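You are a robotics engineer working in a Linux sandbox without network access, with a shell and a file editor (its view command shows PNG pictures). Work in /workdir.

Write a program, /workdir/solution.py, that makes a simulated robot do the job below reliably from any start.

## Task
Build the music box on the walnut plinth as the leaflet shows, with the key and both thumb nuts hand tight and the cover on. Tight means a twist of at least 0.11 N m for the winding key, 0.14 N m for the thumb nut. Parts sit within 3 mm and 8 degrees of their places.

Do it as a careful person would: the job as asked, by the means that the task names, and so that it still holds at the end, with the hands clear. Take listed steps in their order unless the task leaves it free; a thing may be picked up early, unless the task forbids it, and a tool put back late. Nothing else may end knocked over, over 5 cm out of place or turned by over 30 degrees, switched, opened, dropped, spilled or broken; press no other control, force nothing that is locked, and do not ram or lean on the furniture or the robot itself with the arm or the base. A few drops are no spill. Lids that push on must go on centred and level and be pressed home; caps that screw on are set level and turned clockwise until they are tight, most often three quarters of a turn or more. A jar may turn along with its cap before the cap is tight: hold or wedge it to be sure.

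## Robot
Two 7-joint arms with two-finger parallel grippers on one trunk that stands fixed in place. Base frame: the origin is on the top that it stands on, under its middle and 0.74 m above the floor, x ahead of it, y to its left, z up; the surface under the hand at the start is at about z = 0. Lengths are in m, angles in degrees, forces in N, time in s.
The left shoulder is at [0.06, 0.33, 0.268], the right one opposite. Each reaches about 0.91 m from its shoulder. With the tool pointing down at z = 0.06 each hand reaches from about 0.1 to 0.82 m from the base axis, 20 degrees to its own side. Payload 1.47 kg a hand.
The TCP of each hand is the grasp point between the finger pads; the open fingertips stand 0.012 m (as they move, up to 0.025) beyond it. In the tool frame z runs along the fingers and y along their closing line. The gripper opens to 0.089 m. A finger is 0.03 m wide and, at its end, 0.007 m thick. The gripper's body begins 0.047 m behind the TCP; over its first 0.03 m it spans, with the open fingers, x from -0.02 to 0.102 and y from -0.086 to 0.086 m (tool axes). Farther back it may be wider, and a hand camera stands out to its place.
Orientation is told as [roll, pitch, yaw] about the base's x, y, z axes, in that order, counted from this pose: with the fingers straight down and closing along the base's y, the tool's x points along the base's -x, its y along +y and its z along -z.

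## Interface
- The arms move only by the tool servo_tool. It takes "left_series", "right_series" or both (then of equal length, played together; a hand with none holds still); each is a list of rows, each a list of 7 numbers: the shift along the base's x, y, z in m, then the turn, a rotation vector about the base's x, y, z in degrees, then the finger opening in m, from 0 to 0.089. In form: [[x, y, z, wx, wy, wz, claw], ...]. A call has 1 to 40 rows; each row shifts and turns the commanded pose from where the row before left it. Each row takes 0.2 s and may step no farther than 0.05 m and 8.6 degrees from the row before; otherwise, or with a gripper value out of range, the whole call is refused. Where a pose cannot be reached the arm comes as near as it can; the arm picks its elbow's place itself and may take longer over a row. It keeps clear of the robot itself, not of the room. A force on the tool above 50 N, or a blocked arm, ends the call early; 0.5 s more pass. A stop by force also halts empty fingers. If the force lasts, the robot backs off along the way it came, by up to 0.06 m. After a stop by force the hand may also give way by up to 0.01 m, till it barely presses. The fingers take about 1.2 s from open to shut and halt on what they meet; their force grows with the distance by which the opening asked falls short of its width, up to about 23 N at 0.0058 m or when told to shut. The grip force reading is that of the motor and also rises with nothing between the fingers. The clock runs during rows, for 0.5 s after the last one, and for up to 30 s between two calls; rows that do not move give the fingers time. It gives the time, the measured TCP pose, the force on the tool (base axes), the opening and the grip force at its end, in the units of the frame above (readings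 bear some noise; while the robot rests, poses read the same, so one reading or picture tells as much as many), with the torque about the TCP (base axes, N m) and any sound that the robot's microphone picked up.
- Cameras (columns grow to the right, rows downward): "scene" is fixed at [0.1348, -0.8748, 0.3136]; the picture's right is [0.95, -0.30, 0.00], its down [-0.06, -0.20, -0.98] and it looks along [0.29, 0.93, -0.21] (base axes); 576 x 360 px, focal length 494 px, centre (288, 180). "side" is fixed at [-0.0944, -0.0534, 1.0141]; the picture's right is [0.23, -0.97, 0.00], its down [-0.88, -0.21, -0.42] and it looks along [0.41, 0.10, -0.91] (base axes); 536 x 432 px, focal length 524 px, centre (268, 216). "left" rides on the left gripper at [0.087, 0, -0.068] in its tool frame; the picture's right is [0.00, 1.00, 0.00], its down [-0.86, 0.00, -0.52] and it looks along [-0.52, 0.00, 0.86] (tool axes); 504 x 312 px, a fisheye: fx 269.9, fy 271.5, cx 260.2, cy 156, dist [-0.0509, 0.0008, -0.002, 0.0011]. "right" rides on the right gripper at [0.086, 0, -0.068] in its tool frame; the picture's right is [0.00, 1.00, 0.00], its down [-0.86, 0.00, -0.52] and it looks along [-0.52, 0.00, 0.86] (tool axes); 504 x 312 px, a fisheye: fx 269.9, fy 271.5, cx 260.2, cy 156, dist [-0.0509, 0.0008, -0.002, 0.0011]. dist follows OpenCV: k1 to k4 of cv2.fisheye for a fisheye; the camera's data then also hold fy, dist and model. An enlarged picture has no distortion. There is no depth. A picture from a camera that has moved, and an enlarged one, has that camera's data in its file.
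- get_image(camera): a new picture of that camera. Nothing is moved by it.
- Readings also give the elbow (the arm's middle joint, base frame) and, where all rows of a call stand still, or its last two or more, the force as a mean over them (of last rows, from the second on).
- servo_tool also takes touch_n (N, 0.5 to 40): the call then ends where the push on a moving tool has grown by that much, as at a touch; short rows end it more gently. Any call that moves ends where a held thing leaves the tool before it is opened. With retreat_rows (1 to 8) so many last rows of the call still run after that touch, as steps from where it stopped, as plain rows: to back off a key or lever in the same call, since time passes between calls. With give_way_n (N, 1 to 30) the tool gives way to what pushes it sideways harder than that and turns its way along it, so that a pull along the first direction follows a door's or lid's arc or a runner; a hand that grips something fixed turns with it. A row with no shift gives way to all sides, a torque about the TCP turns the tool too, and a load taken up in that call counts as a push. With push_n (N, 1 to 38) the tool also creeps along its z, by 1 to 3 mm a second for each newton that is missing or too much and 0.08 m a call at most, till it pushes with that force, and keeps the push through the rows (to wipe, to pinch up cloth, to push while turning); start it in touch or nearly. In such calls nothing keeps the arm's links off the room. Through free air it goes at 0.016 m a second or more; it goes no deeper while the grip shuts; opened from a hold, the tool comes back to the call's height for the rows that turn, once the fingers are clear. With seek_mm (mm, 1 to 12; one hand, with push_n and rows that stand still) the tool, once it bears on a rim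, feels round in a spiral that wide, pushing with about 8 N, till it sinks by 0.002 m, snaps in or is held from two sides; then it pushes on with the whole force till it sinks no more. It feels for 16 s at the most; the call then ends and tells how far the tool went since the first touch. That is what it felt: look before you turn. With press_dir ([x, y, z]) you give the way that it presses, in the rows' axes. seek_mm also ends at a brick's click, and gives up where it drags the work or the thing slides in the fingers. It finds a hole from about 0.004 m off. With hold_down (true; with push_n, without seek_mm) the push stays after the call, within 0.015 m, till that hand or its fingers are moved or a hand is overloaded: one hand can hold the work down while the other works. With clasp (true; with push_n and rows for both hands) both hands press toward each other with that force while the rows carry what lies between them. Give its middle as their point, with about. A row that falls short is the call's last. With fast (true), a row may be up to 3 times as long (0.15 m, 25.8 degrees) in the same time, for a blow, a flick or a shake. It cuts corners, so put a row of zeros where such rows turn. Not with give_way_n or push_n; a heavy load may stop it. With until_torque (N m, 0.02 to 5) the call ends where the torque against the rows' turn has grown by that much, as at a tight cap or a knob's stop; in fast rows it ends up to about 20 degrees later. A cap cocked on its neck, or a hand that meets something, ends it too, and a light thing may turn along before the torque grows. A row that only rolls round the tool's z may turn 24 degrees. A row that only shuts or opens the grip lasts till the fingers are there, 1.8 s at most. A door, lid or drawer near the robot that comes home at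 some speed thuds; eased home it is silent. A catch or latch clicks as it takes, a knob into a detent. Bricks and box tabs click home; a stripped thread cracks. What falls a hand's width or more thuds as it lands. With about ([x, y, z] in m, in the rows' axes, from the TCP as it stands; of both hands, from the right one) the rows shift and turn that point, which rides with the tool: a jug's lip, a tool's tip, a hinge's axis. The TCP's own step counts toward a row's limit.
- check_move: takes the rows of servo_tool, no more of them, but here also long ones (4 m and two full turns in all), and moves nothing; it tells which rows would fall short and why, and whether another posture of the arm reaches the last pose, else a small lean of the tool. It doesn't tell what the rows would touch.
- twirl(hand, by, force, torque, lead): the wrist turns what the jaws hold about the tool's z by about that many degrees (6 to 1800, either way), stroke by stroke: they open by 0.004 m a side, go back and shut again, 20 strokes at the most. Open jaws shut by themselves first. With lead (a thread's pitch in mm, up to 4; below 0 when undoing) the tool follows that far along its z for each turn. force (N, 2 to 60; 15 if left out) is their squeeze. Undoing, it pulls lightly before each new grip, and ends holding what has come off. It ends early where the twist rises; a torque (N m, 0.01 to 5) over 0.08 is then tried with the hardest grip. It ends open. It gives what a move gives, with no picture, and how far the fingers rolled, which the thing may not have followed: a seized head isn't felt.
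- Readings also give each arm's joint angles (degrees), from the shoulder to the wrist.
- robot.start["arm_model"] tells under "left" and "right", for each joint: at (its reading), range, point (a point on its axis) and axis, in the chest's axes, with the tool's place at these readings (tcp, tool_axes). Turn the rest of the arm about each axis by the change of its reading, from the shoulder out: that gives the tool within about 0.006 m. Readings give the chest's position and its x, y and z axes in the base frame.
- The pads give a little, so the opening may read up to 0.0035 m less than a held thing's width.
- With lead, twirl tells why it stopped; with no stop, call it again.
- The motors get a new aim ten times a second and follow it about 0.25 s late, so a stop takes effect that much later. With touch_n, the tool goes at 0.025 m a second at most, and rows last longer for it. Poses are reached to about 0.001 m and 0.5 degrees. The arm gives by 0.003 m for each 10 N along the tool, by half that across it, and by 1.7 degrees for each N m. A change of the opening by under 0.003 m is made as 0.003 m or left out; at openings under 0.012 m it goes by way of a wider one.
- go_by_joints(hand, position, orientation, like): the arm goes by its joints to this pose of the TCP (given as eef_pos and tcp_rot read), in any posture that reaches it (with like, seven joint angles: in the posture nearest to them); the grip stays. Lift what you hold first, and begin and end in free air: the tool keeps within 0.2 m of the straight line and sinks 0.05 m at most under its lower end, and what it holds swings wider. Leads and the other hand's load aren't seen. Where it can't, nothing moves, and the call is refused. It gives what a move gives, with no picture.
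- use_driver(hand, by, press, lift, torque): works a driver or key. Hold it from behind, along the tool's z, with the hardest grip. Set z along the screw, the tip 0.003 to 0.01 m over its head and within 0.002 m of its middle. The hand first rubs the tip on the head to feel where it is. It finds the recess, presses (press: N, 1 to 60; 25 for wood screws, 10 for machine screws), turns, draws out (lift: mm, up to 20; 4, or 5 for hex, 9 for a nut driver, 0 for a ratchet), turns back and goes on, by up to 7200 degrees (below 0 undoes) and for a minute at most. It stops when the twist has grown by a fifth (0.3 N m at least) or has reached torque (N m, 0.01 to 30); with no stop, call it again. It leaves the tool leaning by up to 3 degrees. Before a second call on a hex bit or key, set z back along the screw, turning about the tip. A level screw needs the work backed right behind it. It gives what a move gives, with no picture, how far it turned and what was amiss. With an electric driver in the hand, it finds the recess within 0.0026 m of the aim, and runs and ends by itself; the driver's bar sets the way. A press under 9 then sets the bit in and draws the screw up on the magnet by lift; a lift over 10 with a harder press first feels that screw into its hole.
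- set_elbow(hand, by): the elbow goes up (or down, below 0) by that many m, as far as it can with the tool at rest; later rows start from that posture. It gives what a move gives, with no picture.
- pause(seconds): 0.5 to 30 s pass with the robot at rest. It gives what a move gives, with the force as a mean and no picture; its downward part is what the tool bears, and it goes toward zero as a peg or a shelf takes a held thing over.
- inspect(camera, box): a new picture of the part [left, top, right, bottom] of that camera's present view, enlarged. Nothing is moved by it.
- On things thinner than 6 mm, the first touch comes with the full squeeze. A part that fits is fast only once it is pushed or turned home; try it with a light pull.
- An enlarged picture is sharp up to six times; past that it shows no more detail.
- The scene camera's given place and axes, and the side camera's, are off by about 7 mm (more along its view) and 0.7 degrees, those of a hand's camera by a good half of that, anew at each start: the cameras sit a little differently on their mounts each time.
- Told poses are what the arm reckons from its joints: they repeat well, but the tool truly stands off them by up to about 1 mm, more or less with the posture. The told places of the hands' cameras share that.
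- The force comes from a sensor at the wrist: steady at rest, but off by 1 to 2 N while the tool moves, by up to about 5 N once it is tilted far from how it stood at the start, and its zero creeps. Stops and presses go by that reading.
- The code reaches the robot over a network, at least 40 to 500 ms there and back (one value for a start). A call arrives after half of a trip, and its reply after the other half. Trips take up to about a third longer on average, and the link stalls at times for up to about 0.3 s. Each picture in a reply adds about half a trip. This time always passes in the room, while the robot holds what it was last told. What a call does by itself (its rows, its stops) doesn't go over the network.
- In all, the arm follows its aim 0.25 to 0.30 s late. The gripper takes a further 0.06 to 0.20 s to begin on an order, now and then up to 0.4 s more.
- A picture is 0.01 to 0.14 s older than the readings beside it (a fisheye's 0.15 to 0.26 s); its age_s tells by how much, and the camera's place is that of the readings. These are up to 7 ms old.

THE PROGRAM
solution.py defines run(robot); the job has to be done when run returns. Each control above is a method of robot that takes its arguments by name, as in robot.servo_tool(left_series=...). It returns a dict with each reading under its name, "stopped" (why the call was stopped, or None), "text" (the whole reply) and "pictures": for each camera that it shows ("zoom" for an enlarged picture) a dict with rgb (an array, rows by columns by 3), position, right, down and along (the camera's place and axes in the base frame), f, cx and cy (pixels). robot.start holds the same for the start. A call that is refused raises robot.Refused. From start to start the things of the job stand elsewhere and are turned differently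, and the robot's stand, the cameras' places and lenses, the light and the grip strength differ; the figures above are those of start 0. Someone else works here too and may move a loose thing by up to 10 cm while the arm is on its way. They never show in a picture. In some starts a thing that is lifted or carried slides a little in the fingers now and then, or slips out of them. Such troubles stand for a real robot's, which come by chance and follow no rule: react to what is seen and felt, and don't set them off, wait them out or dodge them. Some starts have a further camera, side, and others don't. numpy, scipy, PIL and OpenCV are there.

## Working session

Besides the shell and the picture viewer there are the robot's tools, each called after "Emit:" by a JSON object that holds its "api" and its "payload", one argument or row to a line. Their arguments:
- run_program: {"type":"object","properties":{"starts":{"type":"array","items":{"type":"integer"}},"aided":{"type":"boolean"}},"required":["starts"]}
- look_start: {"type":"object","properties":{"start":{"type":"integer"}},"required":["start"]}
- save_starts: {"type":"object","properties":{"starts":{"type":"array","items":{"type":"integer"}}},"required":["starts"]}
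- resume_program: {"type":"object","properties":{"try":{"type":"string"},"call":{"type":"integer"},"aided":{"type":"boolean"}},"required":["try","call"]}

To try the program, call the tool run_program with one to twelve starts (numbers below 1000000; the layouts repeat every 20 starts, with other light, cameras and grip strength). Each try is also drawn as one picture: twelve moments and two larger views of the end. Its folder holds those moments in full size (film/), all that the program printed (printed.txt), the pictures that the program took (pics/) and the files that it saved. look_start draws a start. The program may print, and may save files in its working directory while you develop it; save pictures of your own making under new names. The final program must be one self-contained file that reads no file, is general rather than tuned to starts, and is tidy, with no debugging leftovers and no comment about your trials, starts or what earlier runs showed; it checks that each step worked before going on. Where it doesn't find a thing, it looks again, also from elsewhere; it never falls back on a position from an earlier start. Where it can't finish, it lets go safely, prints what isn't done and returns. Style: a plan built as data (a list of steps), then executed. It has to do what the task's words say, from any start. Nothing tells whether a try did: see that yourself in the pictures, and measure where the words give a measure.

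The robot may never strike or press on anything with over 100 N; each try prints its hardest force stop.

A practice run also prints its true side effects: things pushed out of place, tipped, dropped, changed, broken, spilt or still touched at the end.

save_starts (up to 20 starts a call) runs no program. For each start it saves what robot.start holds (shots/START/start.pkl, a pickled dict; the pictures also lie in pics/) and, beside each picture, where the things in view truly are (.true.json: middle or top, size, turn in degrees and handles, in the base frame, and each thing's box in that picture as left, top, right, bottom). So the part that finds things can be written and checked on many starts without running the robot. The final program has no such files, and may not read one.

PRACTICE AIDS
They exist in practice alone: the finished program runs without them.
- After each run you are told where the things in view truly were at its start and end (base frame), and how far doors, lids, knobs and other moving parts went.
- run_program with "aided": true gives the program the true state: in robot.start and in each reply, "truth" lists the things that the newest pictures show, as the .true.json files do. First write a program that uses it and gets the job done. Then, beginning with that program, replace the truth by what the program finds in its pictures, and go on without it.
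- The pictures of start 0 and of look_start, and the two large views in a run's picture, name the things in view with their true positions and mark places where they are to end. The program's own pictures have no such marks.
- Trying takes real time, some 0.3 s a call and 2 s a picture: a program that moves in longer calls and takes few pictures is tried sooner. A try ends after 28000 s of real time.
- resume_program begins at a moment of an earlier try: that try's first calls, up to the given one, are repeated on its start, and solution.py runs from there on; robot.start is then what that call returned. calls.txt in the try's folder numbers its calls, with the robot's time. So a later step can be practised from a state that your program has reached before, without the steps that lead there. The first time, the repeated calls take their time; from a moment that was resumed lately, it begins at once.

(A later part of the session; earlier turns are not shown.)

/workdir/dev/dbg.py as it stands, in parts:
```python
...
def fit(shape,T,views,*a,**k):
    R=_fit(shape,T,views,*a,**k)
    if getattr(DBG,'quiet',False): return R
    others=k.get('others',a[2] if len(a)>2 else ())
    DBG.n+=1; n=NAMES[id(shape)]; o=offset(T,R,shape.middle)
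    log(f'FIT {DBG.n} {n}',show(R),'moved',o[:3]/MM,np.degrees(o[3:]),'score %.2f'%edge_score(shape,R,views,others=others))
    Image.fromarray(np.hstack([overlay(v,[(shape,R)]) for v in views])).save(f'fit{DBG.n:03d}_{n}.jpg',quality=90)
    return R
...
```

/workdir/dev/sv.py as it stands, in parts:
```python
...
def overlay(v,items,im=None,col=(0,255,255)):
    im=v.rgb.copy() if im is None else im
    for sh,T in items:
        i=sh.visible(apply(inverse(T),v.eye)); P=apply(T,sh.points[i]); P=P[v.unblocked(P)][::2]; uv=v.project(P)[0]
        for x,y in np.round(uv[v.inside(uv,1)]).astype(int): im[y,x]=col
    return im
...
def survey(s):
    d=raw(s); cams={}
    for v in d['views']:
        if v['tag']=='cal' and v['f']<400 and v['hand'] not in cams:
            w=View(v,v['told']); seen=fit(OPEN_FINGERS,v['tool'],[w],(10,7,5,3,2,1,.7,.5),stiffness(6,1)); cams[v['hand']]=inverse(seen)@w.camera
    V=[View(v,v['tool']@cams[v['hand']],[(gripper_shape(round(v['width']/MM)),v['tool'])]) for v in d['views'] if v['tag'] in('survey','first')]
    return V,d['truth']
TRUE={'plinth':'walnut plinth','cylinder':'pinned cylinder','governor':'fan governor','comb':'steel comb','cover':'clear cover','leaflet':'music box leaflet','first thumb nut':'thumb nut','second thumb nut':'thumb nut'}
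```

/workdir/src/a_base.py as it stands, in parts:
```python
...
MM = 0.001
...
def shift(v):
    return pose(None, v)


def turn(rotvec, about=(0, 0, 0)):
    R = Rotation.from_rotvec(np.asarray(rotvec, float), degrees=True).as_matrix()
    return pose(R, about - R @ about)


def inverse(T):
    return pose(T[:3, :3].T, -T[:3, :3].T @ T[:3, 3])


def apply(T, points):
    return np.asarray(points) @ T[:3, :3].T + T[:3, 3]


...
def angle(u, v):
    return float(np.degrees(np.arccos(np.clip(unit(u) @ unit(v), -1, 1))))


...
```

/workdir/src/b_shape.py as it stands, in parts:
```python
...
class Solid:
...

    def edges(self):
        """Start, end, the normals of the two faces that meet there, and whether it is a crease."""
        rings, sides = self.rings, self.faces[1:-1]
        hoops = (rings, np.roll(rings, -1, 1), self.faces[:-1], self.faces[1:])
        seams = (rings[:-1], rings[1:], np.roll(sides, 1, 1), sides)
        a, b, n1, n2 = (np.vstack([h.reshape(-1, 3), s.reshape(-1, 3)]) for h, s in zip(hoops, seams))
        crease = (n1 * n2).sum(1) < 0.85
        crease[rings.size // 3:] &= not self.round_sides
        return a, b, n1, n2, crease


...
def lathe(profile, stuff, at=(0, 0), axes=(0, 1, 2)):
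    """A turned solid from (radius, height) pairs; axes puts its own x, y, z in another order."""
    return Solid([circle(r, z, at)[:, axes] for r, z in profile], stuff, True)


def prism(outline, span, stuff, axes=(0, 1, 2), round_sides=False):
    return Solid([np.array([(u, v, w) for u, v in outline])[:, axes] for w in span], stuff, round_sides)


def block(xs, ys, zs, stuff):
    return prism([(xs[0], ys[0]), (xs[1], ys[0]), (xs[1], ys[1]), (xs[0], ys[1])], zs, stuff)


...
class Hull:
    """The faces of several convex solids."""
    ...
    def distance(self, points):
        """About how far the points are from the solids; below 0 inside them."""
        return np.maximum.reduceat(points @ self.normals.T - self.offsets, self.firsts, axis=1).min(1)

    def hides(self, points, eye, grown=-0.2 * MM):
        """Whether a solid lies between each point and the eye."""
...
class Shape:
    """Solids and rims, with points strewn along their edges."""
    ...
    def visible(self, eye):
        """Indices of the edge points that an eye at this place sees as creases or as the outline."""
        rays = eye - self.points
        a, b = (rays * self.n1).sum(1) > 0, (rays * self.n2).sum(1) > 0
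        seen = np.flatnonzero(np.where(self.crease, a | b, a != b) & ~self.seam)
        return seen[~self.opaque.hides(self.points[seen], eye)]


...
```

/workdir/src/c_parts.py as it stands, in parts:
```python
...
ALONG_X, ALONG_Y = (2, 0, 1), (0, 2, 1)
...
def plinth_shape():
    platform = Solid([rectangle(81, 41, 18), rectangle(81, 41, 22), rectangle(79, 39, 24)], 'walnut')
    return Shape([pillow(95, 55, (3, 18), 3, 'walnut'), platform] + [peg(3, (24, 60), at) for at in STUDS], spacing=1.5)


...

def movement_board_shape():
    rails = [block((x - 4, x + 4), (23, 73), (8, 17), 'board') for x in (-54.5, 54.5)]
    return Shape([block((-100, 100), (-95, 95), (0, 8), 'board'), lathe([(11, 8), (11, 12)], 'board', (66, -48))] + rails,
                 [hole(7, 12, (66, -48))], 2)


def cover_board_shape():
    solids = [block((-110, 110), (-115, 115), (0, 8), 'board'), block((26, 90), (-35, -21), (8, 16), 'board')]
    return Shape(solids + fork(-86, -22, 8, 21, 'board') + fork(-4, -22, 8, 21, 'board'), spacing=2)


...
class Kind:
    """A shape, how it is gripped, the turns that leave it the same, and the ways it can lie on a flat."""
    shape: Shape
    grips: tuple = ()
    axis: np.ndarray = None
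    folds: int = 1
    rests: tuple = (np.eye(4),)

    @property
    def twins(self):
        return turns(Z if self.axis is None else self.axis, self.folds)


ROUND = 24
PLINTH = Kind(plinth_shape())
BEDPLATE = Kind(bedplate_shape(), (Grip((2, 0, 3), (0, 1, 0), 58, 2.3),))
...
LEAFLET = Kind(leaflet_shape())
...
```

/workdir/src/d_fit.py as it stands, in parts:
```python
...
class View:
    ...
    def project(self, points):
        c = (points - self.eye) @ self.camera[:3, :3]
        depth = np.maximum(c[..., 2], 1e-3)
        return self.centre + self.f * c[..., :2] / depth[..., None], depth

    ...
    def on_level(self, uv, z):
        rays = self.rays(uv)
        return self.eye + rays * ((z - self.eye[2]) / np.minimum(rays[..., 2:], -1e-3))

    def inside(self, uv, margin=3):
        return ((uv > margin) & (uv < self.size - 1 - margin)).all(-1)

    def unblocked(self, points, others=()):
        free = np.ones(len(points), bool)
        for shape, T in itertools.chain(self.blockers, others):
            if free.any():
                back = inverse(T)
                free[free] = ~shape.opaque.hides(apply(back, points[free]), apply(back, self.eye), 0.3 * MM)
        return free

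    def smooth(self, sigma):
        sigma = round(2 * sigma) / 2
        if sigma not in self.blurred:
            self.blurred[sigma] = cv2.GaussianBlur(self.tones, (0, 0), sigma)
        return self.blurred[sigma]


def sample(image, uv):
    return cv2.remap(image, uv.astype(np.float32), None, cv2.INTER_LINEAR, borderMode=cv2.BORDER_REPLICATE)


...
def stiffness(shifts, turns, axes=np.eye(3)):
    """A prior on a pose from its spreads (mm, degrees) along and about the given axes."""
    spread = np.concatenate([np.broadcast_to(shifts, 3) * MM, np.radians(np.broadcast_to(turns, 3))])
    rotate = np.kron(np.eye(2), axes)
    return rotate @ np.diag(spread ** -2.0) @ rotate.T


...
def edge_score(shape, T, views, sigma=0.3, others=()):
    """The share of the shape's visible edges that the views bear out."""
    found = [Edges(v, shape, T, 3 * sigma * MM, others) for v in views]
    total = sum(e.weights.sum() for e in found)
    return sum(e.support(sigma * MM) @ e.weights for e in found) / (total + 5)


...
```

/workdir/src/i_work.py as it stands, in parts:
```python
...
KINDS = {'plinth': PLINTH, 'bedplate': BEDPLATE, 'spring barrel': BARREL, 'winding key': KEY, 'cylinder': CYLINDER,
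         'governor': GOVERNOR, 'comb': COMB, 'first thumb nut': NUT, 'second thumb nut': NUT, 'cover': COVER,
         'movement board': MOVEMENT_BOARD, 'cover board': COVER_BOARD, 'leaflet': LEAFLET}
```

View /workdir/pics/t.png

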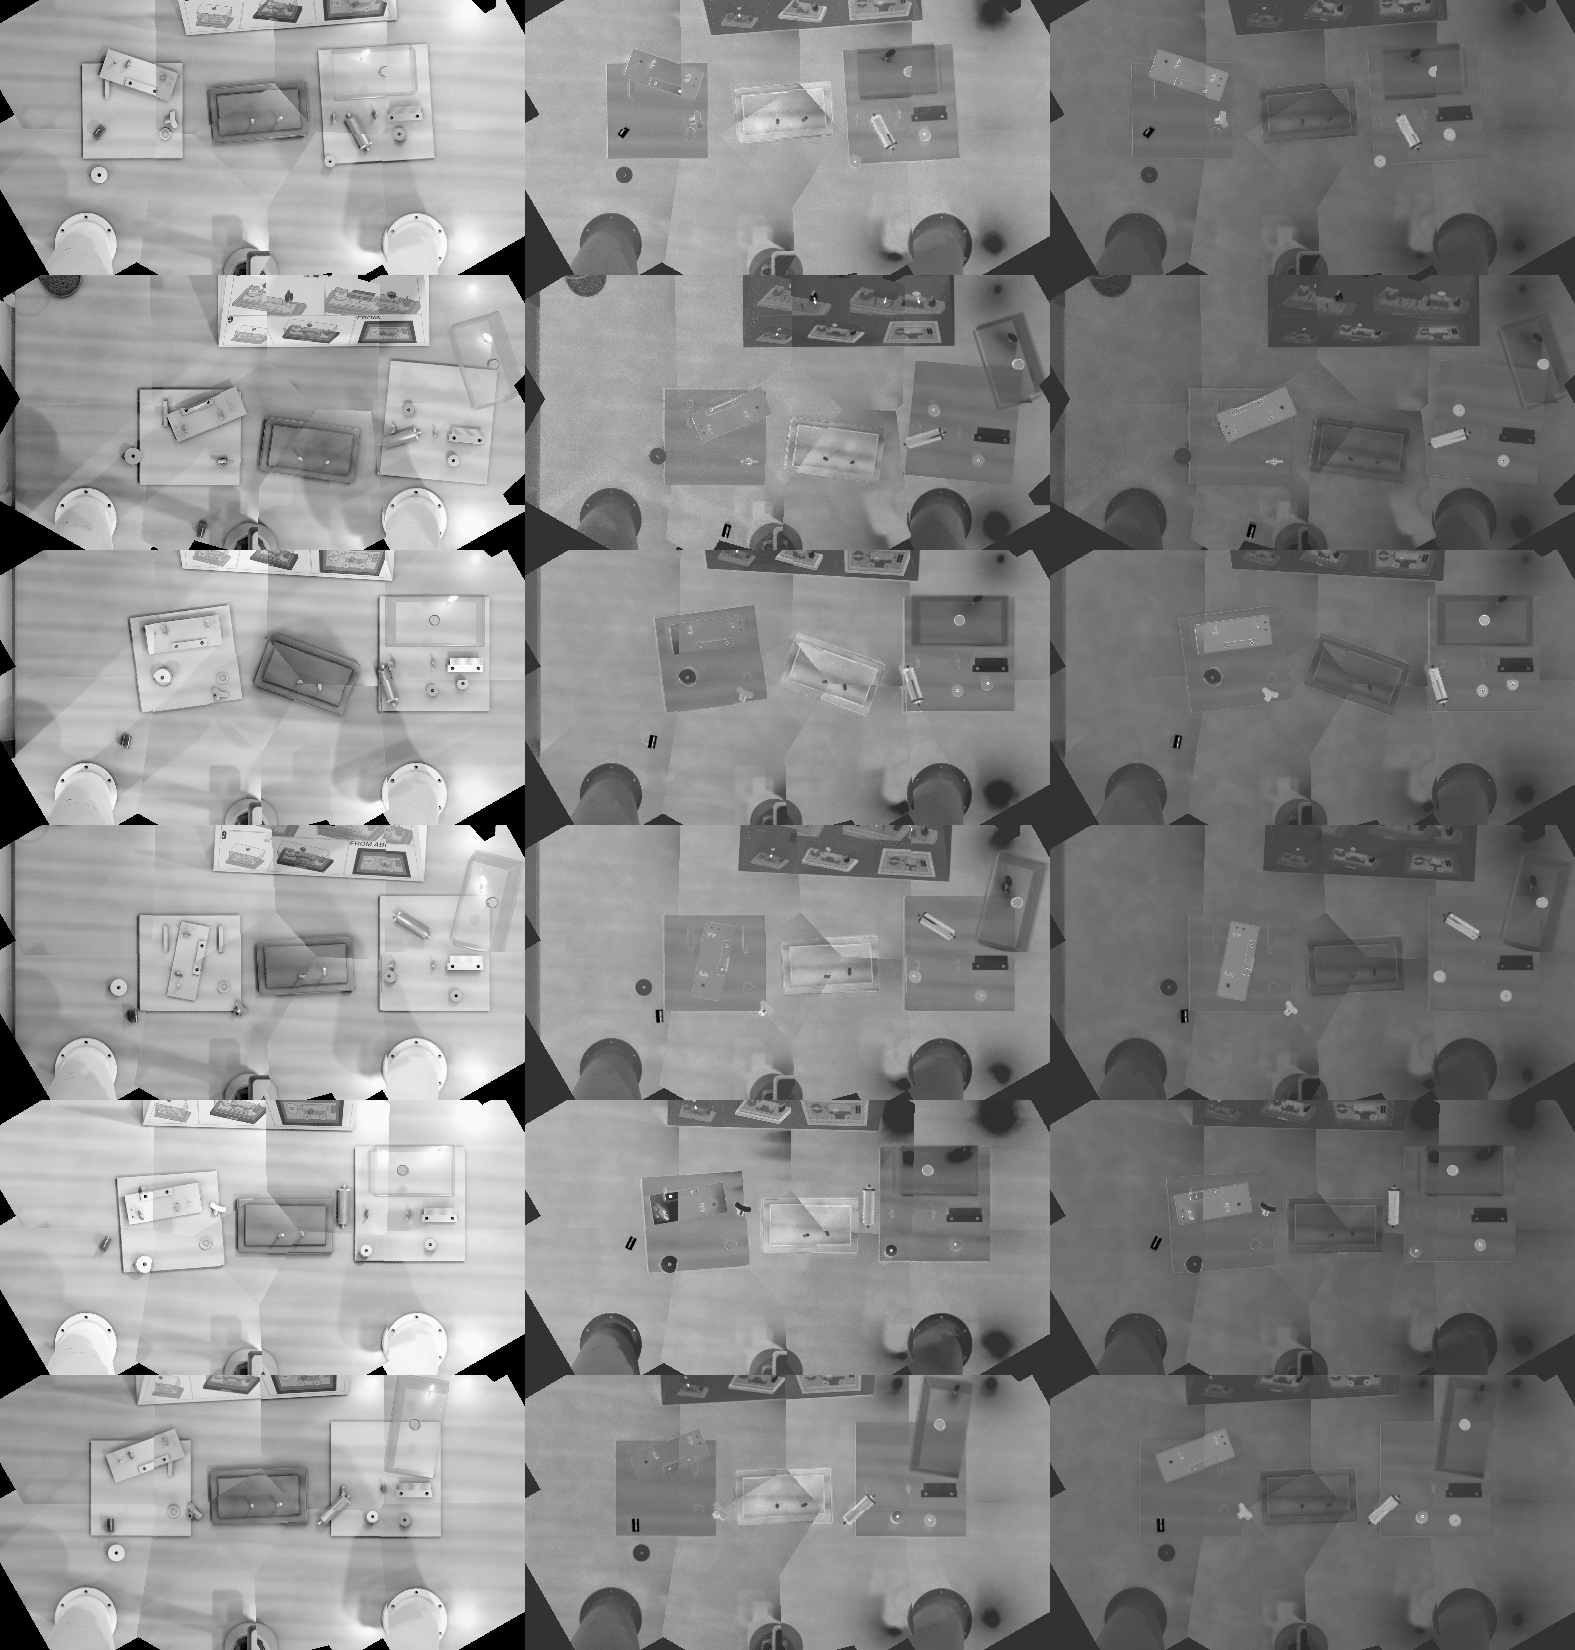

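```bash
cd /workdir && cat > src/e_find.py <<'E'


# ---------------------------------------------------------------------------
# Searching views from above for a kind of thing
# ---------------------------------------------------------------------------

# The range of each stuff's red-over-green and green-over-blue tones.
STUFFS = {'brass': ((-0.2, 1.5), (0.52, 3)), 'steel': ((-0.2, 0.17), (-0.15, 0.16)), 'blue': ((-2, 0), (-2, 0)),
          'walnut': ((0.42, 1.2), (0, 0.27)), 'board': ((0.1, 0.3), (0.26, 0.45)), 'paper': ((0, 0.18), (0.08, 0.22))}
CELL, LAYER, SLANTS = 2 * MM, 4 * MM, 8


def likeness(tones, stuff):
    """How well the tones suit a stuff, from 0 to 1; glare may be any metal."""
    low, high = np.array(STUFFS[stuff], np.float32).T
    beyond = np.maximum(low - tones[..., 1:], tones[..., 1:] - high).max(-1)
    glare = np.clip((tones[..., 0] - 5.35) * 5, 0, 0.7) * (stuff in ('brass', 'steel'))
    return np.maximum(np.clip(1 - beyond / 0.1, 0, 1), glare)


def stuff_score(shape, T, views, others=()):
    """How well the views' colours suit what the shape is made of."""
    votes = []
    for view in views:
        for stuff, points in shape.bodies(apply(inverse(T), view.eye)):
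            points = apply(T, points)
            uv = view.project(points)[0]
            uv = uv[view.inside(uv) & view.unblocked(points, others)]
            if len(uv):
                votes += list(likeness(sample(view.smooth(1), uv[None]), stuff)[0])
    return sum(votes) / (len(votes) + 1)


class Chart:
    """The edges, by their slant, and the colours of some views, carried onto level planes at any height."""

    def __init__(self, views, low, high):
        self.low, self.size = np.array(low, float), np.ceil(np.subtract(high, low) / CELL).astype(int)
        self.views, self.sheets, self.layers = views, [self.sheet(view) for view in views], {}

    @staticmethod
    def sheet(view):
        """A view as if it looked straight down on the table: its corner, and its channels with what is seen last."""
        outline = view.on_level(view.size * np.array([(0, 0), (0, 1), (1, 0), (1, 1)]), 0)[:, :2]
        low, high = np.maximum(outline.min(0), view.eye[:2] - 0.4), np.minimum(outline.max(0), view.eye[:2] + 0.4)
        xs, ys = np.meshgrid(*(np.arange(a, b, CELL / 2) for a, b in zip(low, high)), indexing='ij')
        ground = np.stack([xs, ys, 0 * xs], -1)
        uv = view.project(ground)[0]
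        tones = sample(view.smooth(np.clip(0.6 * MM * view.f / view.eye[2], 1, 4)), uv)
        seen = view.inside(uv[::6, ::6], 4)
        seen[seen] = view.unblocked(ground[::6, ::6][seen])
        seen = np.kron(ndimage.binary_erosion(seen, border_value=1), np.ones((6, 6), np.float32))[:len(xs), :xs.shape[1]]
        gx, gy = np.gradient(tones, axis=(0, 1))
        double = ((gx + 1j * gy) ** 2).sum(-1)
        strength = np.abs(double) / (np.abs(double) + 0.02 ** 2)
        channels = []
        for slant in np.arange(SLANTS) * 2 * np.pi / SLANTS:
            response = np.float32(strength * np.maximum(0, np.cos(np.angle(double) - slant)) ** 2)
            response = cv2.GaussianBlur(response, (0, 0), 1)
            channels.append(1.5 * (response - cv2.blur(response, (21, 21))))
        channels += [likeness(tones, stuff) for stuff in STUFFS] + [1]
        return low, [np.float32(c * seen)[::2, ::2] for c in channels]

    def layer(self, height, channel):
        if (height, channel) not in self.layers:
            total = np.zeros(self.size, np.float32)
            for view, (low, channels) in zip(self.views, self.sheets):
                scale = view.eye[2] / max(0.03, view.eye[2] - height * LAYER)
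                x, y = (view.eye[:2] + scale * (self.low - view.eye[:2]) - low) / CELL
                total += cv2.warpAffine(channels[channel], np.array([(scale, 0, y), (0, scale, x)]), tuple(self.size[::-1]),
                                        flags=cv2.INTER_LINEAR | cv2.WARP_INVERSE_MAP)
            self.layers[height, channel] = total if channel == -1 else np.int16(200 * total / np.maximum(self.layer(height, -1), 0.9))
        return self.layers[height, channel]

    def mean(self, points, channels):
        """For each cell, the mean of what the channels show at the points, were they counted from that cell."""
        total = np.zeros(self.size, np.int16)
        cells = np.round(points / (CELL, CELL, LAYER)).astype(int)
        for (i, j, height), channel in zip(cells.tolist(), channels):
            n, m = self.size - (abs(i), abs(j))
            if n > 0 and m > 0:
                total[max(0, -i):, max(0, -j):][:n, :m] += self.layer(height, channel)[max(0, i):, max(0, j):][:n, :m]
        return total / np.float32(200 * max(1, len(points)))

    def guesses(self, kind, count):
        """The poses at which a kind's outline and colours fit best."""
        best, which, poses = np.full(self.size, -1, np.float32), np.zeros(self.size, int), []
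        for rest in kind.rests:
            points, tangents, body, stuffs = template(kind, rest)
            upright = kind.axis is not None and abs(rest[2, :3] @ kind.axis) > 0.99
            around = int(np.clip(np.pi * kind.shape.radius / CELL, 24, 240))
            for yaw, floor in itertools.product(np.arange(0, 360 / (kind.folds if upright else 1), 360 / around), kind.floors):
                T = shift(Z * floor * MM) @ turn(Z * yaw)
                slants = np.round((np.arctan2(tangents[:, 1], tangents[:, 0]) + np.radians(yaw + 90)) * SLANTS / np.pi).astype(int)
                score = self.mean(apply(T, points), slants % SLANTS) * (0.3 + self.mean(apply(T, body), stuffs))
                which[score > best] = len(poses)
                best = np.maximum(best, score)
                poses.append(T @ rest)
        peaks = np.argwhere(best == ndimage.maximum_filter(best, 5))
        peaks = peaks[np.argsort(-best[tuple(peaks.T)])[:count]]
        self.best = best
        return [shift((*(self.low + CELL * peak), 0)) @ poses[which[tuple(peak)]] for peak in peaks]


def template(kind, rest):
    """Edge points and their directions, and inner points and their channels, of a resting thing seen from straight above."""
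    shape, eye = kind.shape, apply(inverse(rest), 2 * Z)
    index = shape.visible(eye)
    tangents = shape.tangents[index] @ rest[:3, :3].T
    length = np.cumsum(shape.weights[index] * np.linalg.norm(tangents[:, :2], axis=1) ** 2)
    chosen = np.searchsorted(length, np.linspace(0, length[-1], 90, endpoint=False))
    inner = [(point, SLANTS + list(STUFFS).index(stuff)) for stuff, points in shape.bodies(eye) for point in points]
    body, channels = zip(*inner[::1 + len(inner) // 25])
    return apply(rest, shape.points[index[chosen]]), tangents[chosen], apply(rest, body), channels
E
python3 - <<'E'
p='/workdir/src/b_shape.py'; s=open(p).read()
s=s.replace('''    def edges(self):
        parts =''','''    @functools.cached_property
    def inner_points(self):
        """Points strewn through the solids of each stuff, and the solids of other stuff that may hide them."""
        random, strewn = np.random.default_rng(0), {}
        solids = [s for s in self.solids if s.stuff != 'clear']
        sizes = np.array([np.prod(np.sort(np.ptp(s.rings, axis=(0, 1)))[1:]) for s in solids])
        for s, size in zip(solids, sizes):
            points = random.uniform(s.rings.min((0, 1)), s.rings.max((0, 1)), (1000, 3))
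            points = points[Hull([s]).distance(points) < -0.08 * np.ptp(s.rings, axis=(0, 1)).min()]
            strewn.setdefault(s.stuff, []).extend(points[:int(np.ceil(60 * size / sizes.sum()))])
        return [(stuff, np.array(points), [s for s in solids if s.stuff != stuff]) for stuff, points in strewn.items()]

    def bodies(self, eye):
        """Each stuff with its inner points that no other stuff hides from an eye."""
        for stuff, points, others in self.inner_points:
            yield stuff, points[~Hull(others).hides(points, eye)] if others else points

    def edges(self):
        parts =''')
open(p,'w').write(s)
p='/workdir/src/c_parts.py'; s=open(p).read()
s=s.replace('''    rests: tuple = (np.eye(4),)
''','''    rests: tuple = (np.eye(4),)
    floors: tuple = (0, 8, 15)
''')
s=s.replace("PLINTH = Kind(plinth_shape())","PLINTH = Kind(plinth_shape(), floors=(0,))")
for n in ('movement_board','cover_board','leaflet'): s=s.replace(f"Kind({n}_shape())",f"Kind({n}_shape(), floors=(0,))")
open(p,'w').write(s)
E
cat > dev/d1.py <<'E'
exec(open('/workdir/dev/sv.py').read())
for s in map(int,sys.argv[1:]):
    V,tr=survey(s); t0=time.time(); C=Chart(V,(0,-0.58),(0.66,0.48)); print('start',s,'chart %.1f'%(time.time()-t0))
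    for n,k in KINDS.items():
        if n.startswith('second'): continue
        t0=time.time(); G=C.guesses(k,5); dt=time.time()-t0; out=[]
        for T in G:
            m=apply(T,k.shape.middle); d=min([np.linalg.norm((m-x['centre'])[:2]) for x in tr if x['name']==TRUE.get(n,n)]+[9])
            i=np.round((m[:2]*0+T[:2,3]-C.low)/CELL).astype(int); i=np.clip(i,0,C.size-1)
            out.append('%.2f(%3.0f)'%(C.best[max(0,i[0]-6):i[0]+7,max(0,i[1]-6):i[1]+7].max(),min(999,d/MM)))
        print('%-16s %4.1fs'%(n,dt),*out)
E
python3 dev/d1.py 21 23
```

```text
start 21 chart 1.5
plinth            0.9s 0.33(  2) 0.22( 44) 0.29( 16) 0.23( 14) 0.19( 28)
bedplate          2.2s 0.45(  1) 0.23( 25) 0.37( 15) 0.32( 17) 0.23( 23)
spring barrel     0.1s 0.65(  1) 0.20(389) 0.20(756) 0.18(644) 0.16(453)
winding key       0.6s 0.59(  1) 0.35(191) 0.35(194) 0.35(199) 0.35(196)
cylinder          0.9s 0.27(496) 0.24(  0) 0.23(443) 0.21(438) 0.21(515)
governor          0.8s 0.30(  0) 0.18(727) 0.18(729) 0.15(596) 0.14(718)
comb              0.8s 0.57(  1) 0.38(  4) 0.57(  3) 0.57( 13) 0.32( 22)
first thumb nut   0.0s 0.85(  1) 0.78(  1) 0.28(432) 0.28(380) 0.26(131)
cover             1.3s 0.45(  1) 0.16(471) 0.16(459) 0.14(153) 0.16(467)
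movement board    0.9s 0.20(  2) 0.17(504) 0.16(471) 0.15(497) 0.15(502)
cover board       0.9s 0.32(  1) 0.24( 45) 0.18( 27) 0.17( 27) 0.32( 13)
leaflet           1.4s 0.10(183) 0.10(172) 0.09(197) 0.09(230) 0.09(207)
start 23 chart 1.4
plinth            0.9s 0.33(  1) 0.20( 17) 0.32( 13) 0.27( 15) 0.18( 27)
bedplate          2.1s 0.51(  1) 0.28( 23) 0.46( 14) 0.20( 49) 0.20( 55)
spring barrel     0.0s 0.46(  2) 0.33(741) 0.22(511) 0.21(580) 0.20(470)
winding key       0.6s 0.39(  1) 0.28(112) 0.26(112) 0.26(111) 0.25(540)
cylinder          0.8s 0.33(  0) 0.24(418) 0.23(365) 0.23(391) 0.20(343)
governor          0.7s 0.23(  4) 0.21(581) 0.21(586) 0.20(688) 0.20(694)
comb              0.7s 0.60(  0) 0.48(564) 0.48(562) 0.47(565) 0.46(  1)
first thumb nut   0.0s 1.00(  1) 0.89(  1) 0.38(188) 0.34(274) 0.32(281)
cover             1.3s 0.33(  1) 0.19(465) 0.15(155) 0.15(452) 0.15(442)
movement board    0.9s 0.30(  1) 0.23(484) 0.22(510) 0.22(514) 0.21(480)
cover board       1.0s 0.47(  1) 0.24( 45) 0.24( 37) 0.22( 19) 0.23( 31)
leaflet           1.6s 0.17(  2) 0.17(  9) 0.15( 21) 0.15( 23) 0.15( 32)
```

```bash
cd /workdir && cat >> src/e_find.py <<'E'


def merit(shape, T, views, others=()):
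    """How well the views bear out a shape at a pose, by edges and by colours."""
    return edge_score(shape, T, views, others=others) * (0.4 + 0.6 * stuff_score(shape, T, views, others))


def find(kind, chart, others, count=8):
    """(merit, pose) of the likeliest places of a kind of thing in the chart's views, the best first."""
    shape, found = kind.shape, []
    for T in chart.guesses(kind, count):
        middle = apply(T, shape.middle)
        views = [v for v in chart.views if v.inside(v.project(middle)[0], -v.f * shape.radius / v.eye[2])]
        T = fit(shape, T, views, (6, 4, 3, 2, 1.5), stiffness((4, 4, 4), (6, 6, 6)), others)
        found.append((merit(shape, T, views, others), T))
    return sorted(found, key=lambda f: -f[0])
E
cat > dev/d1.py <<'E'
exec(open('/workdir/dev/sv.py').read())
for s in map(int,sys.argv[1:]):
    V,tr=survey(s); t0=time.time(); C=Chart(V,(0,-0.58),(0.66,0.48)); print('start',s,'chart %.1f'%(time.time()-t0))
    x=[x for x in tr if 'leaflet' in x['name']][0]; others=[(LEAFLET.shape,shift([*x['centre'][:2],0])@turn(Z*x['yaw']))]
    for n,k in KINDS.items():
        if n.startswith('second') or n=='leaflet': continue
        t0=time.time(); G=find(k,C,others); dt=time.time()-t0; good=[]; bad=[]
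        for sc,T in G:
            m=apply(T,k.shape.middle); x=min([x for x in tr if x['name']==TRUE.get(n,n)],key=lambda x:np.linalg.norm(m-x['centre']))
            d=np.linalg.norm(m-x['centre']); yaw=np.degrees(np.arctan2(T[1,0],T[0,0]))
            (good if d<0.006 else bad).append('%.2f[e%.2f c%.2f](%.0f %.0f %.0f/%d)'%(sc,edge_score(k.shape,T,V,others=others),stuff_score(k.shape,T,V,others),d/MM,(yaw-x['yaw']+180)%360-180,angle(T[:3,2],Z),x['tilt']))
        print('%-8s %3.0fs'%(n[-8:],dt),*good[:1+('nut' in n)],'|',*bad[:1])
E
python3 dev/d1.py 21 23 25 26 > /tmp/a.txt & python3 dev/d1.py 27 28 29 > /tmp/b.txt; wait; cat /tmp/a.txt /tmp/b.txt
```

```text
start 21 chart 2.1
plinth     4s 0.38[e0.48 c0.65](3 -180 0/0) | 0.29[e0.37 c0.63](13 -180 0/0)
bedplate   5s 0.59[e0.65 c0.86](1 -0 0/0) | 0.39[e0.43 c0.83](17 -0 1/0)
g barrel   1s 0.57[e0.63 c0.85](1 176 2/0) | 0.25[e0.32 c0.63](23 164 6/0)
ding key   1s 0.56[e0.58 c0.92](2 0 105/105) | 0.20[e0.29 c0.47](190 -9 6/105)
cylinder   2s 0.43[e0.49 c0.79](2 0 1/0) | 0.24[e0.28 c0.80](495 -136 2/0)
governor   2s 0.32[e0.40 c0.66](1 -179 1/0) | 0.16[e0.25 c0.41](587 -65 17/0)
comb       1s 0.61[e0.64 c0.94](2 -0 1/0) | 0.29[e0.37 c0.68](13 -0 1/0)
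humb nut   0s 0.67[e0.68 c0.96](2 34 1/0) 0.51[e0.51 c0.99](3 93 2/0) | 0.22[e0.23 c0.95](430 94 4/0)
cover      2s 0.49[e0.49 c0.99](2 179 1/0) | 0.17[e0.30 c0.30](631 86 8/0)
nt board   1s 0.23[e0.40 c0.31](2 -180 1/0) | 0.18[e0.28 c0.43](502 94 0/0)
er board   2s 0.26[e0.39 c0.45](2 180 3/0) | 0.18[e0.30 c0.35](13 180 4/0)
start 23 chart 1.7
plinth     4s 0.41[e0.48 c0.76](1 0 0/0) | 0.24[e0.29 c0.71](14 -0 3/0)
bedplate   6s 0.60[e0.63 c0.92](1 -0 0/0) | 0.33[e0.37 c0.85](14 -0 0/0)
g barrel   0s 0.51[e0.62 c0.70](1 80 14/16) | 0.19[e0.20 c0.97](580 80 14/16)
ding key   1s 0.47[e0.47 c0.99](3 180 6/0) | 0.30[e0.31 c0.91](342 -163 2/0)
cylinder   3s 0.46[e0.50 c0.87](1 -1 9/0) | 0.23[e0.25 c0.81](392 -174 10/0)
governor   1s 0.40[e0.49 c0.71](5 1 4/0) | 0.23[e0.32 c0.54](586 7 23/0)
comb       1s 0.69[e0.69 c0.99](0 -0 2/0) | 0.53[e0.59 c0.82](231 -85 2/0)
humb nut   0s 0.79[e0.80 c0.97](2 40 4/0) 0.70[e0.71 c0.99](1 69 1/0) | 0.22[e0.28 c0.66](388 68 21/0)
cover      2s 0.57[e0.57 c0.99](2 0 4/4) | 0.26[e0.66 c0.00](219 -16 3/4)
nt board   1s 0.28[e0.37 c0.56](2 -0 0/0) | 0.28[e0.29 c0.91](485 -96 1/0)
er board   1s 0.47[e0.51 c0.88](2 -0 0/0) | 0.23[e0.25 c0.82](23 -0 1/0)
start 25 chart 1.5
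plinth     5s 0.39[e0.53 c0.56](2 0 0/0) | 0.25[e0.36 c0.51](15 0 0/0)
bedplate   7s 0.60[e0.63 c0.93](1 -1 1/0) | 0.38[e0.40 c0.89](9 -0 2/0)
g barrel   0s 0.53[e0.58 c0.85](2 -40 3/0) | 0.14[e0.16 c0.78](623 -50 19/0)
ding key   1s 0.61[e0.61 c0.99](1 -0 105/106) | 0.25[e0.25 c0.99](130 29 15/106)
cylinder   3s 0.49[e0.54 c0.86](1 -1 9/0) | 0.18[e0.23 c0.62](364 -11 2/0)
governor   1s 0.42[e0.51 c0.70](1 180 2/0) | 0.22[e0.32 c0.51](678 -79 5/0)
comb       1s 0.77[e0.78 c0.97](1 -0 0/0) | 0.43[e0.52 c0.70](27 -0 19/0)
humb nut   0s 0.71[e0.80 c0.82](1 -117 4/0) 0.70[e0.76 c0.87](1 54 2/0) | 0.21[e0.22 c0.91](471 54 12/0)
cover      2s 0.61[e0.61 c0.98](1 180 0/0) | 0.18[e0.19 c0.97](491 -171 2/0)
nt board   1s 0.43[e0.50 c0.75](2 -0 0/0) | 0.24[e0.28 c0.80](485 82 1/0)
er board   2s 0.44[e0.49 c0.82](2 -0 0/0) | 0.25[e0.28 c0.86](26 180 1/0)
start 26 chart 1.7
plinth     3s 0.37[e0.46 c0.70](1 0 0/0) | 0.23[e0.30 c0.63](15 -180 1/0)
bedplate   5s 0.54[e0.58 c0.91](1 0 0/0) | 0.26[e0.30 c0.79](25 0 1/0)
g barrel   0s 0.50[e0.55 c0.87](1 -108 7/0) | 0.20[e0.50 c0.00](681 -95 8/0)
ding key   1s 0.46[e0.47 c0.98](2 -0 115/115) | 0.21[e0.21 c0.97](139 131 4/115)
cylinder   2s 0.43[e0.46 c0.89](1 -0 17/0) | 0.48[e0.68 c0.50](202 119 2/0)
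governor   1s 0.31[e0.47 c0.43](3 179 13/0) | 0.29[e0.37 c0.64](654 -95 18/0)
comb       1s 0.70[e0.71 c0.99](2 -0 0/0) | 0.82[e0.88 c0.89](271 -93 3/0)
humb nut   0s 0.64[e0.74 c0.79](2 90 3/0) 0.58[e0.59 c0.97](2 -100 4/0) | 0.56[e0.57 c0.98](200 90 13/0)
cover      2s 0.57[e0.57 c0.98](2 180 3/4) | 0.18[e0.19 c0.97](603 104 2/4)
nt board   2s 0.38[e0.53 c0.53](2 0 0/0) | 0.31[e0.35 c0.81](474 90 12/0)
er board   2s 0.38[e0.43 c0.80](2 180 1/0) | 0.35[e0.38 c0.86](14 90 6/0)
start 27 chart 2.2
plinth     5s 0.39[e0.49 c0.67](1 -180 2/0) | 0.28[e0.36 c0.65](17 -0 2/0)
bedplate   5s 0.55[e0.62 c0.83](0 -0 0/0) | 0.29[e0.35 c0.70](18 -0 1/0)
g barrel   0s 0.50[e0.56 c0.84](1 65 4/0) | 0.18[e0.23 c0.63](500 52 17/0)
ding key   1s 0.54[e0.58 c0.88](1 1 105/105) | 0.21[e0.24 c0.81](107 32 11/105)
cylinder   3s 0.44[e0.49 c0.86](1 1 5/67) | 0.18[e0.22 c0.70](371 101 6/67)
governor   1s 0.41[e0.52 c0.64](1 -179 1/0) | 0.24[e0.32 c0.59](691 117 9/0)
comb       1s 0.73[e0.74 c0.97](1 0 0/0) | 0.38[e0.49 c0.62](271 82 30/0)
humb nut   0s 0.73[e0.75 c0.95](1 90 1/0) 0.54[e0.59 c0.87](1 -88 5/0) | 0.20[e0.25 c0.71](163 89 12/0)
cover      2s 0.56[e0.55 c0.99](1 -180 1/0) | 0.23[e0.42 c0.23](28 180 0/0)
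nt board   1s 0.33[e0.51 c0.42](2 0 0/0) | 0.29[e0.33 c0.80](471 176 1/0)
er board   2s 0.37[e0.42 c0.81](2 -180 1/0) | 0.26[e0.31 c0.74](15 -1 6/0)
start 28 chart 2.2
plinth     5s 0.27[e0.40 c0.46](2 180 1/0) | 0.22[e0.31 c0.49](14 -0 1/0)
bedplate   5s 0.54[e0.58 c0.88](1 -0 1/0) | 0.34[e0.38 c0.84](12 -0 2/0)
g barrel   0s 0.51[e0.55 c0.88](1 45 2/0) | 0.25[e0.31 c0.64](563 35 9/0)
ding key   1s 0.41[e0.41 c0.99](1 -0 113/122) | 0.29[e0.31 c0.89](265 98 3/122)
cylinder   3s 0.31[e0.35 c0.82](3 -1 3/0) | 0.24[e0.27 c0.80](437 155 2/0)
governor   1s 0.39[e0.47 c0.70](3 -179 4/0) | 0.20[e0.30 c0.46](688 -173 16/0)
comb       1s 0.67[e0.68 c0.96](2 -0 1/0) | 0.31[e0.36 c0.77](265 89 14/0)
humb nut   0s 0.63[e0.63 c0.99](1 89 1/0) 0.57[e0.57 c1.00](2 -81 5/0) | 0.23[e0.33 c0.50](192 90 9/0)
cover      2s 0.53[e0.53 c0.99](2 0 0/0) | 0.16[e0.17 c0.92](578 -81 3/0)
nt board   2s 0.43[e0.47 c0.86](1 0 0/0) | 0.25[e0.30 c0.73](481 0 2/0)
er board   2s 0.34[e0.39 c0.79](3 180 1/0) | 0.22[e0.27 c0.69](474 90 5/0)
start 29 chart 2.4
plinth     4s 0.41[e0.51 c0.67](2 0 0/0) | 0.27[e0.36 c0.58](15 -180 2/0)
bedplate   6s 0.54[e0.59 c0.87](0 -1 0/0) | 0.31[e0.34 c0.83](11 -0 1/0)
g barrel   0s 0.49[e0.56 c0.79](1 -68 19/19) | 0.14[e0.16 c0.76](650 -66 17/19)
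ding key   1s 0.56[e0.56 c0.99](1 -1 105/105) | 0.22[e0.22 c0.99](134 89 24/105)
cylinder   3s 0.47[e0.52 c0.83](1 -0 1/0) | 0.18[e0.21 c0.75](355 68 16/0)
governor   1s 0.40[e0.47 c0.74](1 180 1/0) | 0.20[e0.29 c0.46](9 -11 79/0)
comb       1s 0.69[e0.70 c0.98](0 -0 1/0) | 0.66[e0.75 c0.80](576 -80 26/0)
humb nut   0s 0.71[e0.71 c0.99](0 -14 1/0) 0.67[e0.75 c0.81](0 90 1/0) | 0.24[e0.24 c0.95](442 -16 19/0)
cover      2s 0.45[e0.62 c0.54](0 180 5/5) | 0.16[e0.16 c0.98](567 -166 2/5)
nt board   2s 0.41[e0.50 c0.69](1 -0 0/0) | 0.21[e0.33 c0.36](486 -94 6/0)
er board   2s 0.31[e0.49 c0.37](1 180 0/0) | 0.19[e0.26 c0.55](490 4 0/0)
```

```bash
cd /workdir && python3 - <<'E'
exec(open('/workdir/dev/sv.py').read())
V,tr=survey(23)
foot=Shape([lathe([(62,0),(62,10)],'robot'),lathe([(48,10),(45,150)],'robot')],spacing=1.5)
trunk=Shape([lathe([(42,0),(42,40)],'robot')],spacing=1.5)
items=[(foot,shift((0.06,0.33,0))),(foot,shift((0.06,-0.33,0))),(trunk,np.eye(4))]
for n in 'leaflet','movement board','cover board':
    x=[x for x in tr if x['name']==TRUE.get(n,n)][0]; items.append((KINDS[n].shape,shift([*x['centre'][:2],-0.0007])@turn(Z*x['yaw'])))
sheet([overlay(V[k],items) for k in (1,2,3,5,7,8)],3,scale=1.2)
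E
```

```text
(no output)
```

View /workdir/pics/t.png

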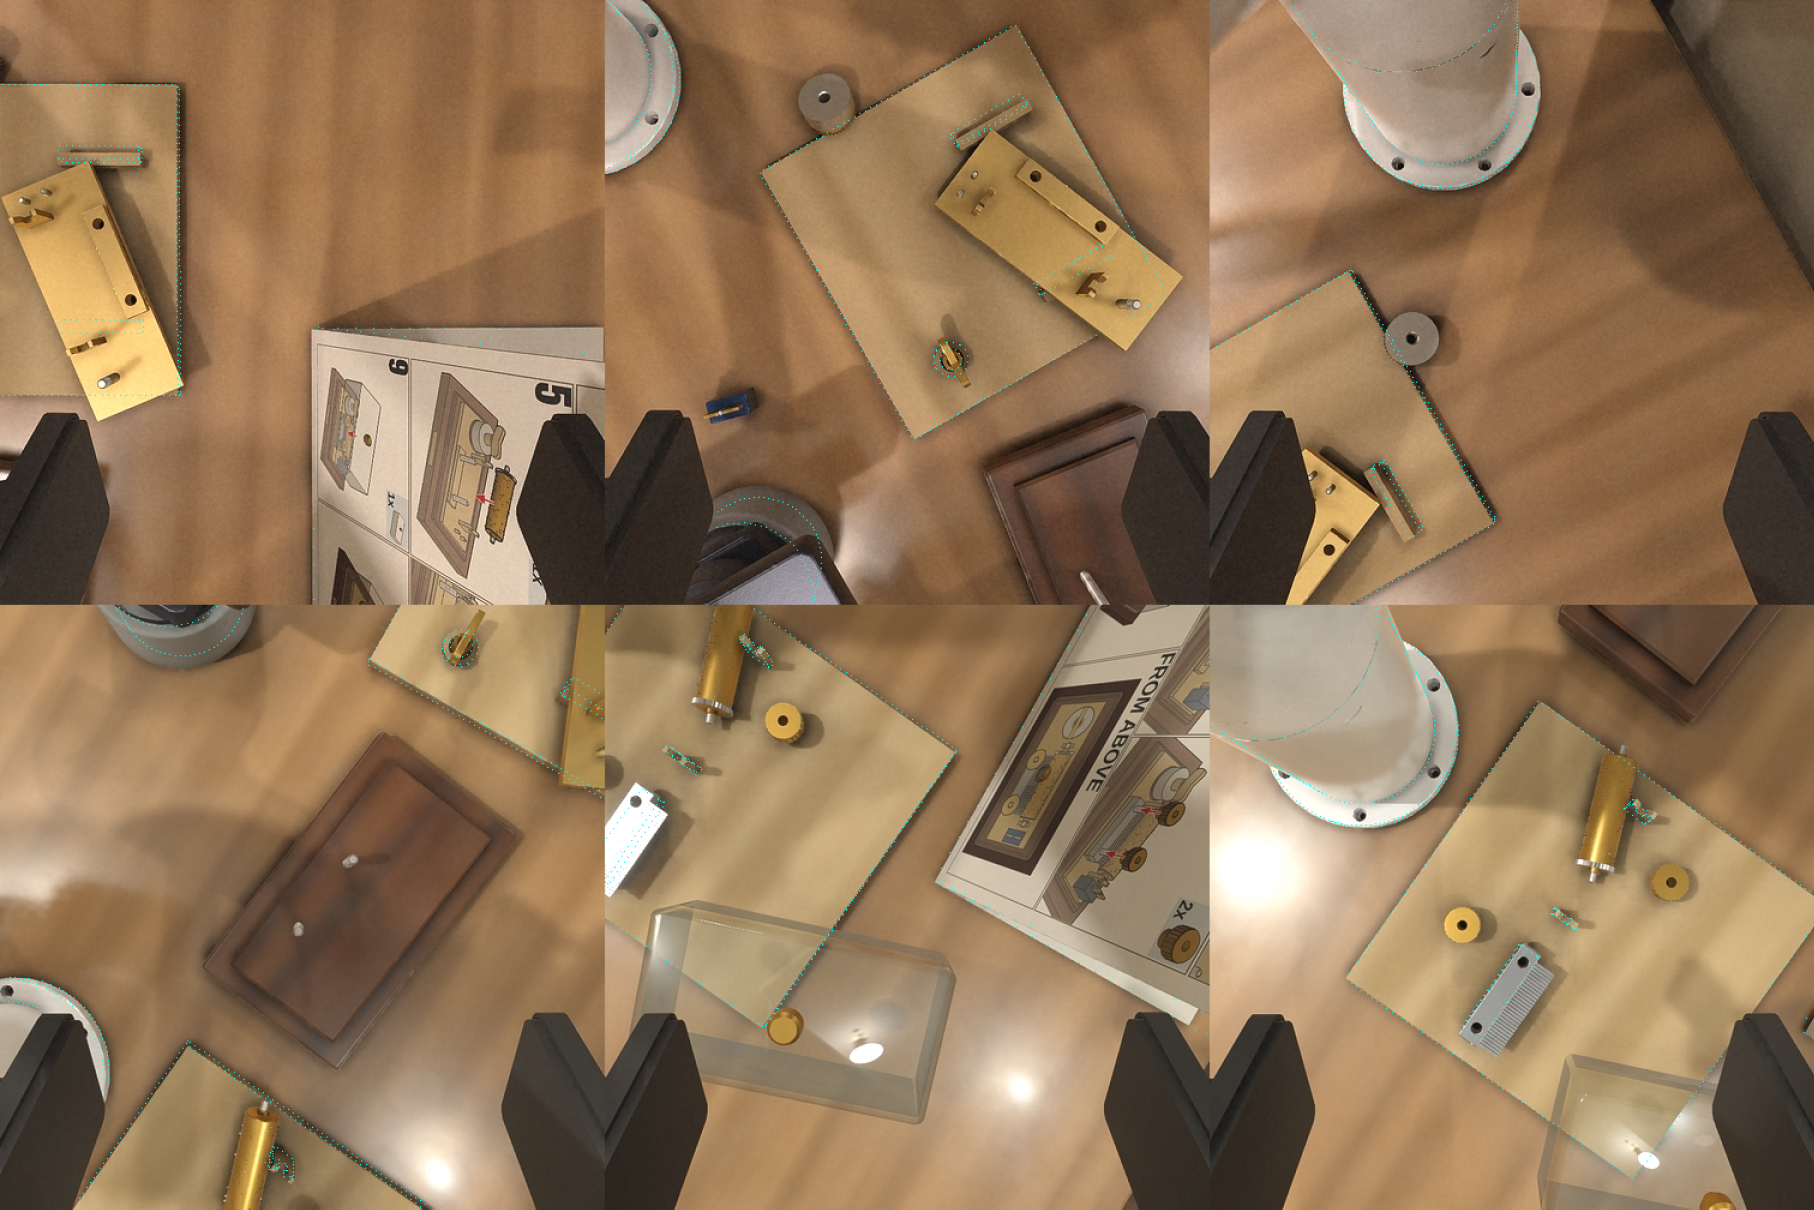

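```bash
cd /workdir && cat > dev/d2.py <<'E'
exec(open('/workdir/dev/sv.py').read())
S={s:survey(s) for s in (21,23,25,26,28)}
def P(s,n):
    x=[x for x in S[s][1] if x['name']==TRUE.get(n,n)][0]; return shift([*x['centre'][:2],-0.0007])@turn(Z*x['yaw'])
flat=stiffness((3,3,.3),(.05,.05,1))
B={(s,n):fit(KINDS[n].shape,P(s,n),S[s][0],(3,2,1.5),flat) for s in S for n in('movement board','cover board','leaflet')}
def sc(sh,n): return np.mean([edge_score(sh,B[s,n],S[s][0]) for s in S])
def tune(f,p,n,steps=(2,1,.5)):
    p=np.array(p,float); best=sc(f(*p),n)
    for st in steps:
        go=True
        while go:
            go=False
            for i in range(len(p)):
                for d in(st,-st):
                    q=p.copy(); q[i]+=d; v=sc(f(*q),n)
                    if v>best: p,best,go=q,v,True
    print(n,p,best)
tune(lambda x,w,y0,y1,z: Shape([block((s*x-w,s*x+w),(y0,y1),(8,z),'board') for s in(1,-1)]),(52,4,23,73,17),'movement board')
tune(lambda a,b,c,d: Shape([prism([(-96,0),(96,0),(a,265)],(-b,b),'paper',ALONG_X)],spacing=3),(90,210,0,0),'leaflet',(8,4,2))
for a in (60,70,80,90,100,110,120,140): print(a,sc(Shape([prism([(-96,0),(-90,0),(a,265)],(-210,210),'paper',ALONG_X)],spacing=3),'leaflet'))
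print([x for x in S[21][1] if 'leaf' in x['name'] or 'board' in x['name']])
E
python3 dev/d2.py
```

```text
movement board [56.   2.  26.  70.5 17.5] 0.15338773178708415
leaflet [ 64. 210.   0.   0.] 0.6647506095251272
60 0.6252722297813628
70 0.6148713717264978
80 0.6017721338228016
90 0.5904078560872613
100 0.5800308755372263
110 0.5719061914359937
120 0.5632544701005529
140 0.5524946057976787
[{'name': 'movement board', 'centre': [0.331, 0.236, 0.009], 'size': [0.2, 0.19, 0.017], 'yaw': -90.0, 'tilt': 0, 'foot_top_z': [0.0, 0.017]}, {'name': 'music box leaflet', 'centre': [0.596, -0.073, 0.133], 'size': [0.42, 0.193, 0.265], 'yaw': -86.0, 'tilt': 0, 'foot_top_z': [0.0, 0.265]}, {'name': 'cover board', 'centre': [0.345, -0.251, 0.016], 'size': [0.22, 0.23, 0.031], 'yaw': -86.0, 'tilt': 0, 'foot_top_z': [0.0, 0.031]}]
```

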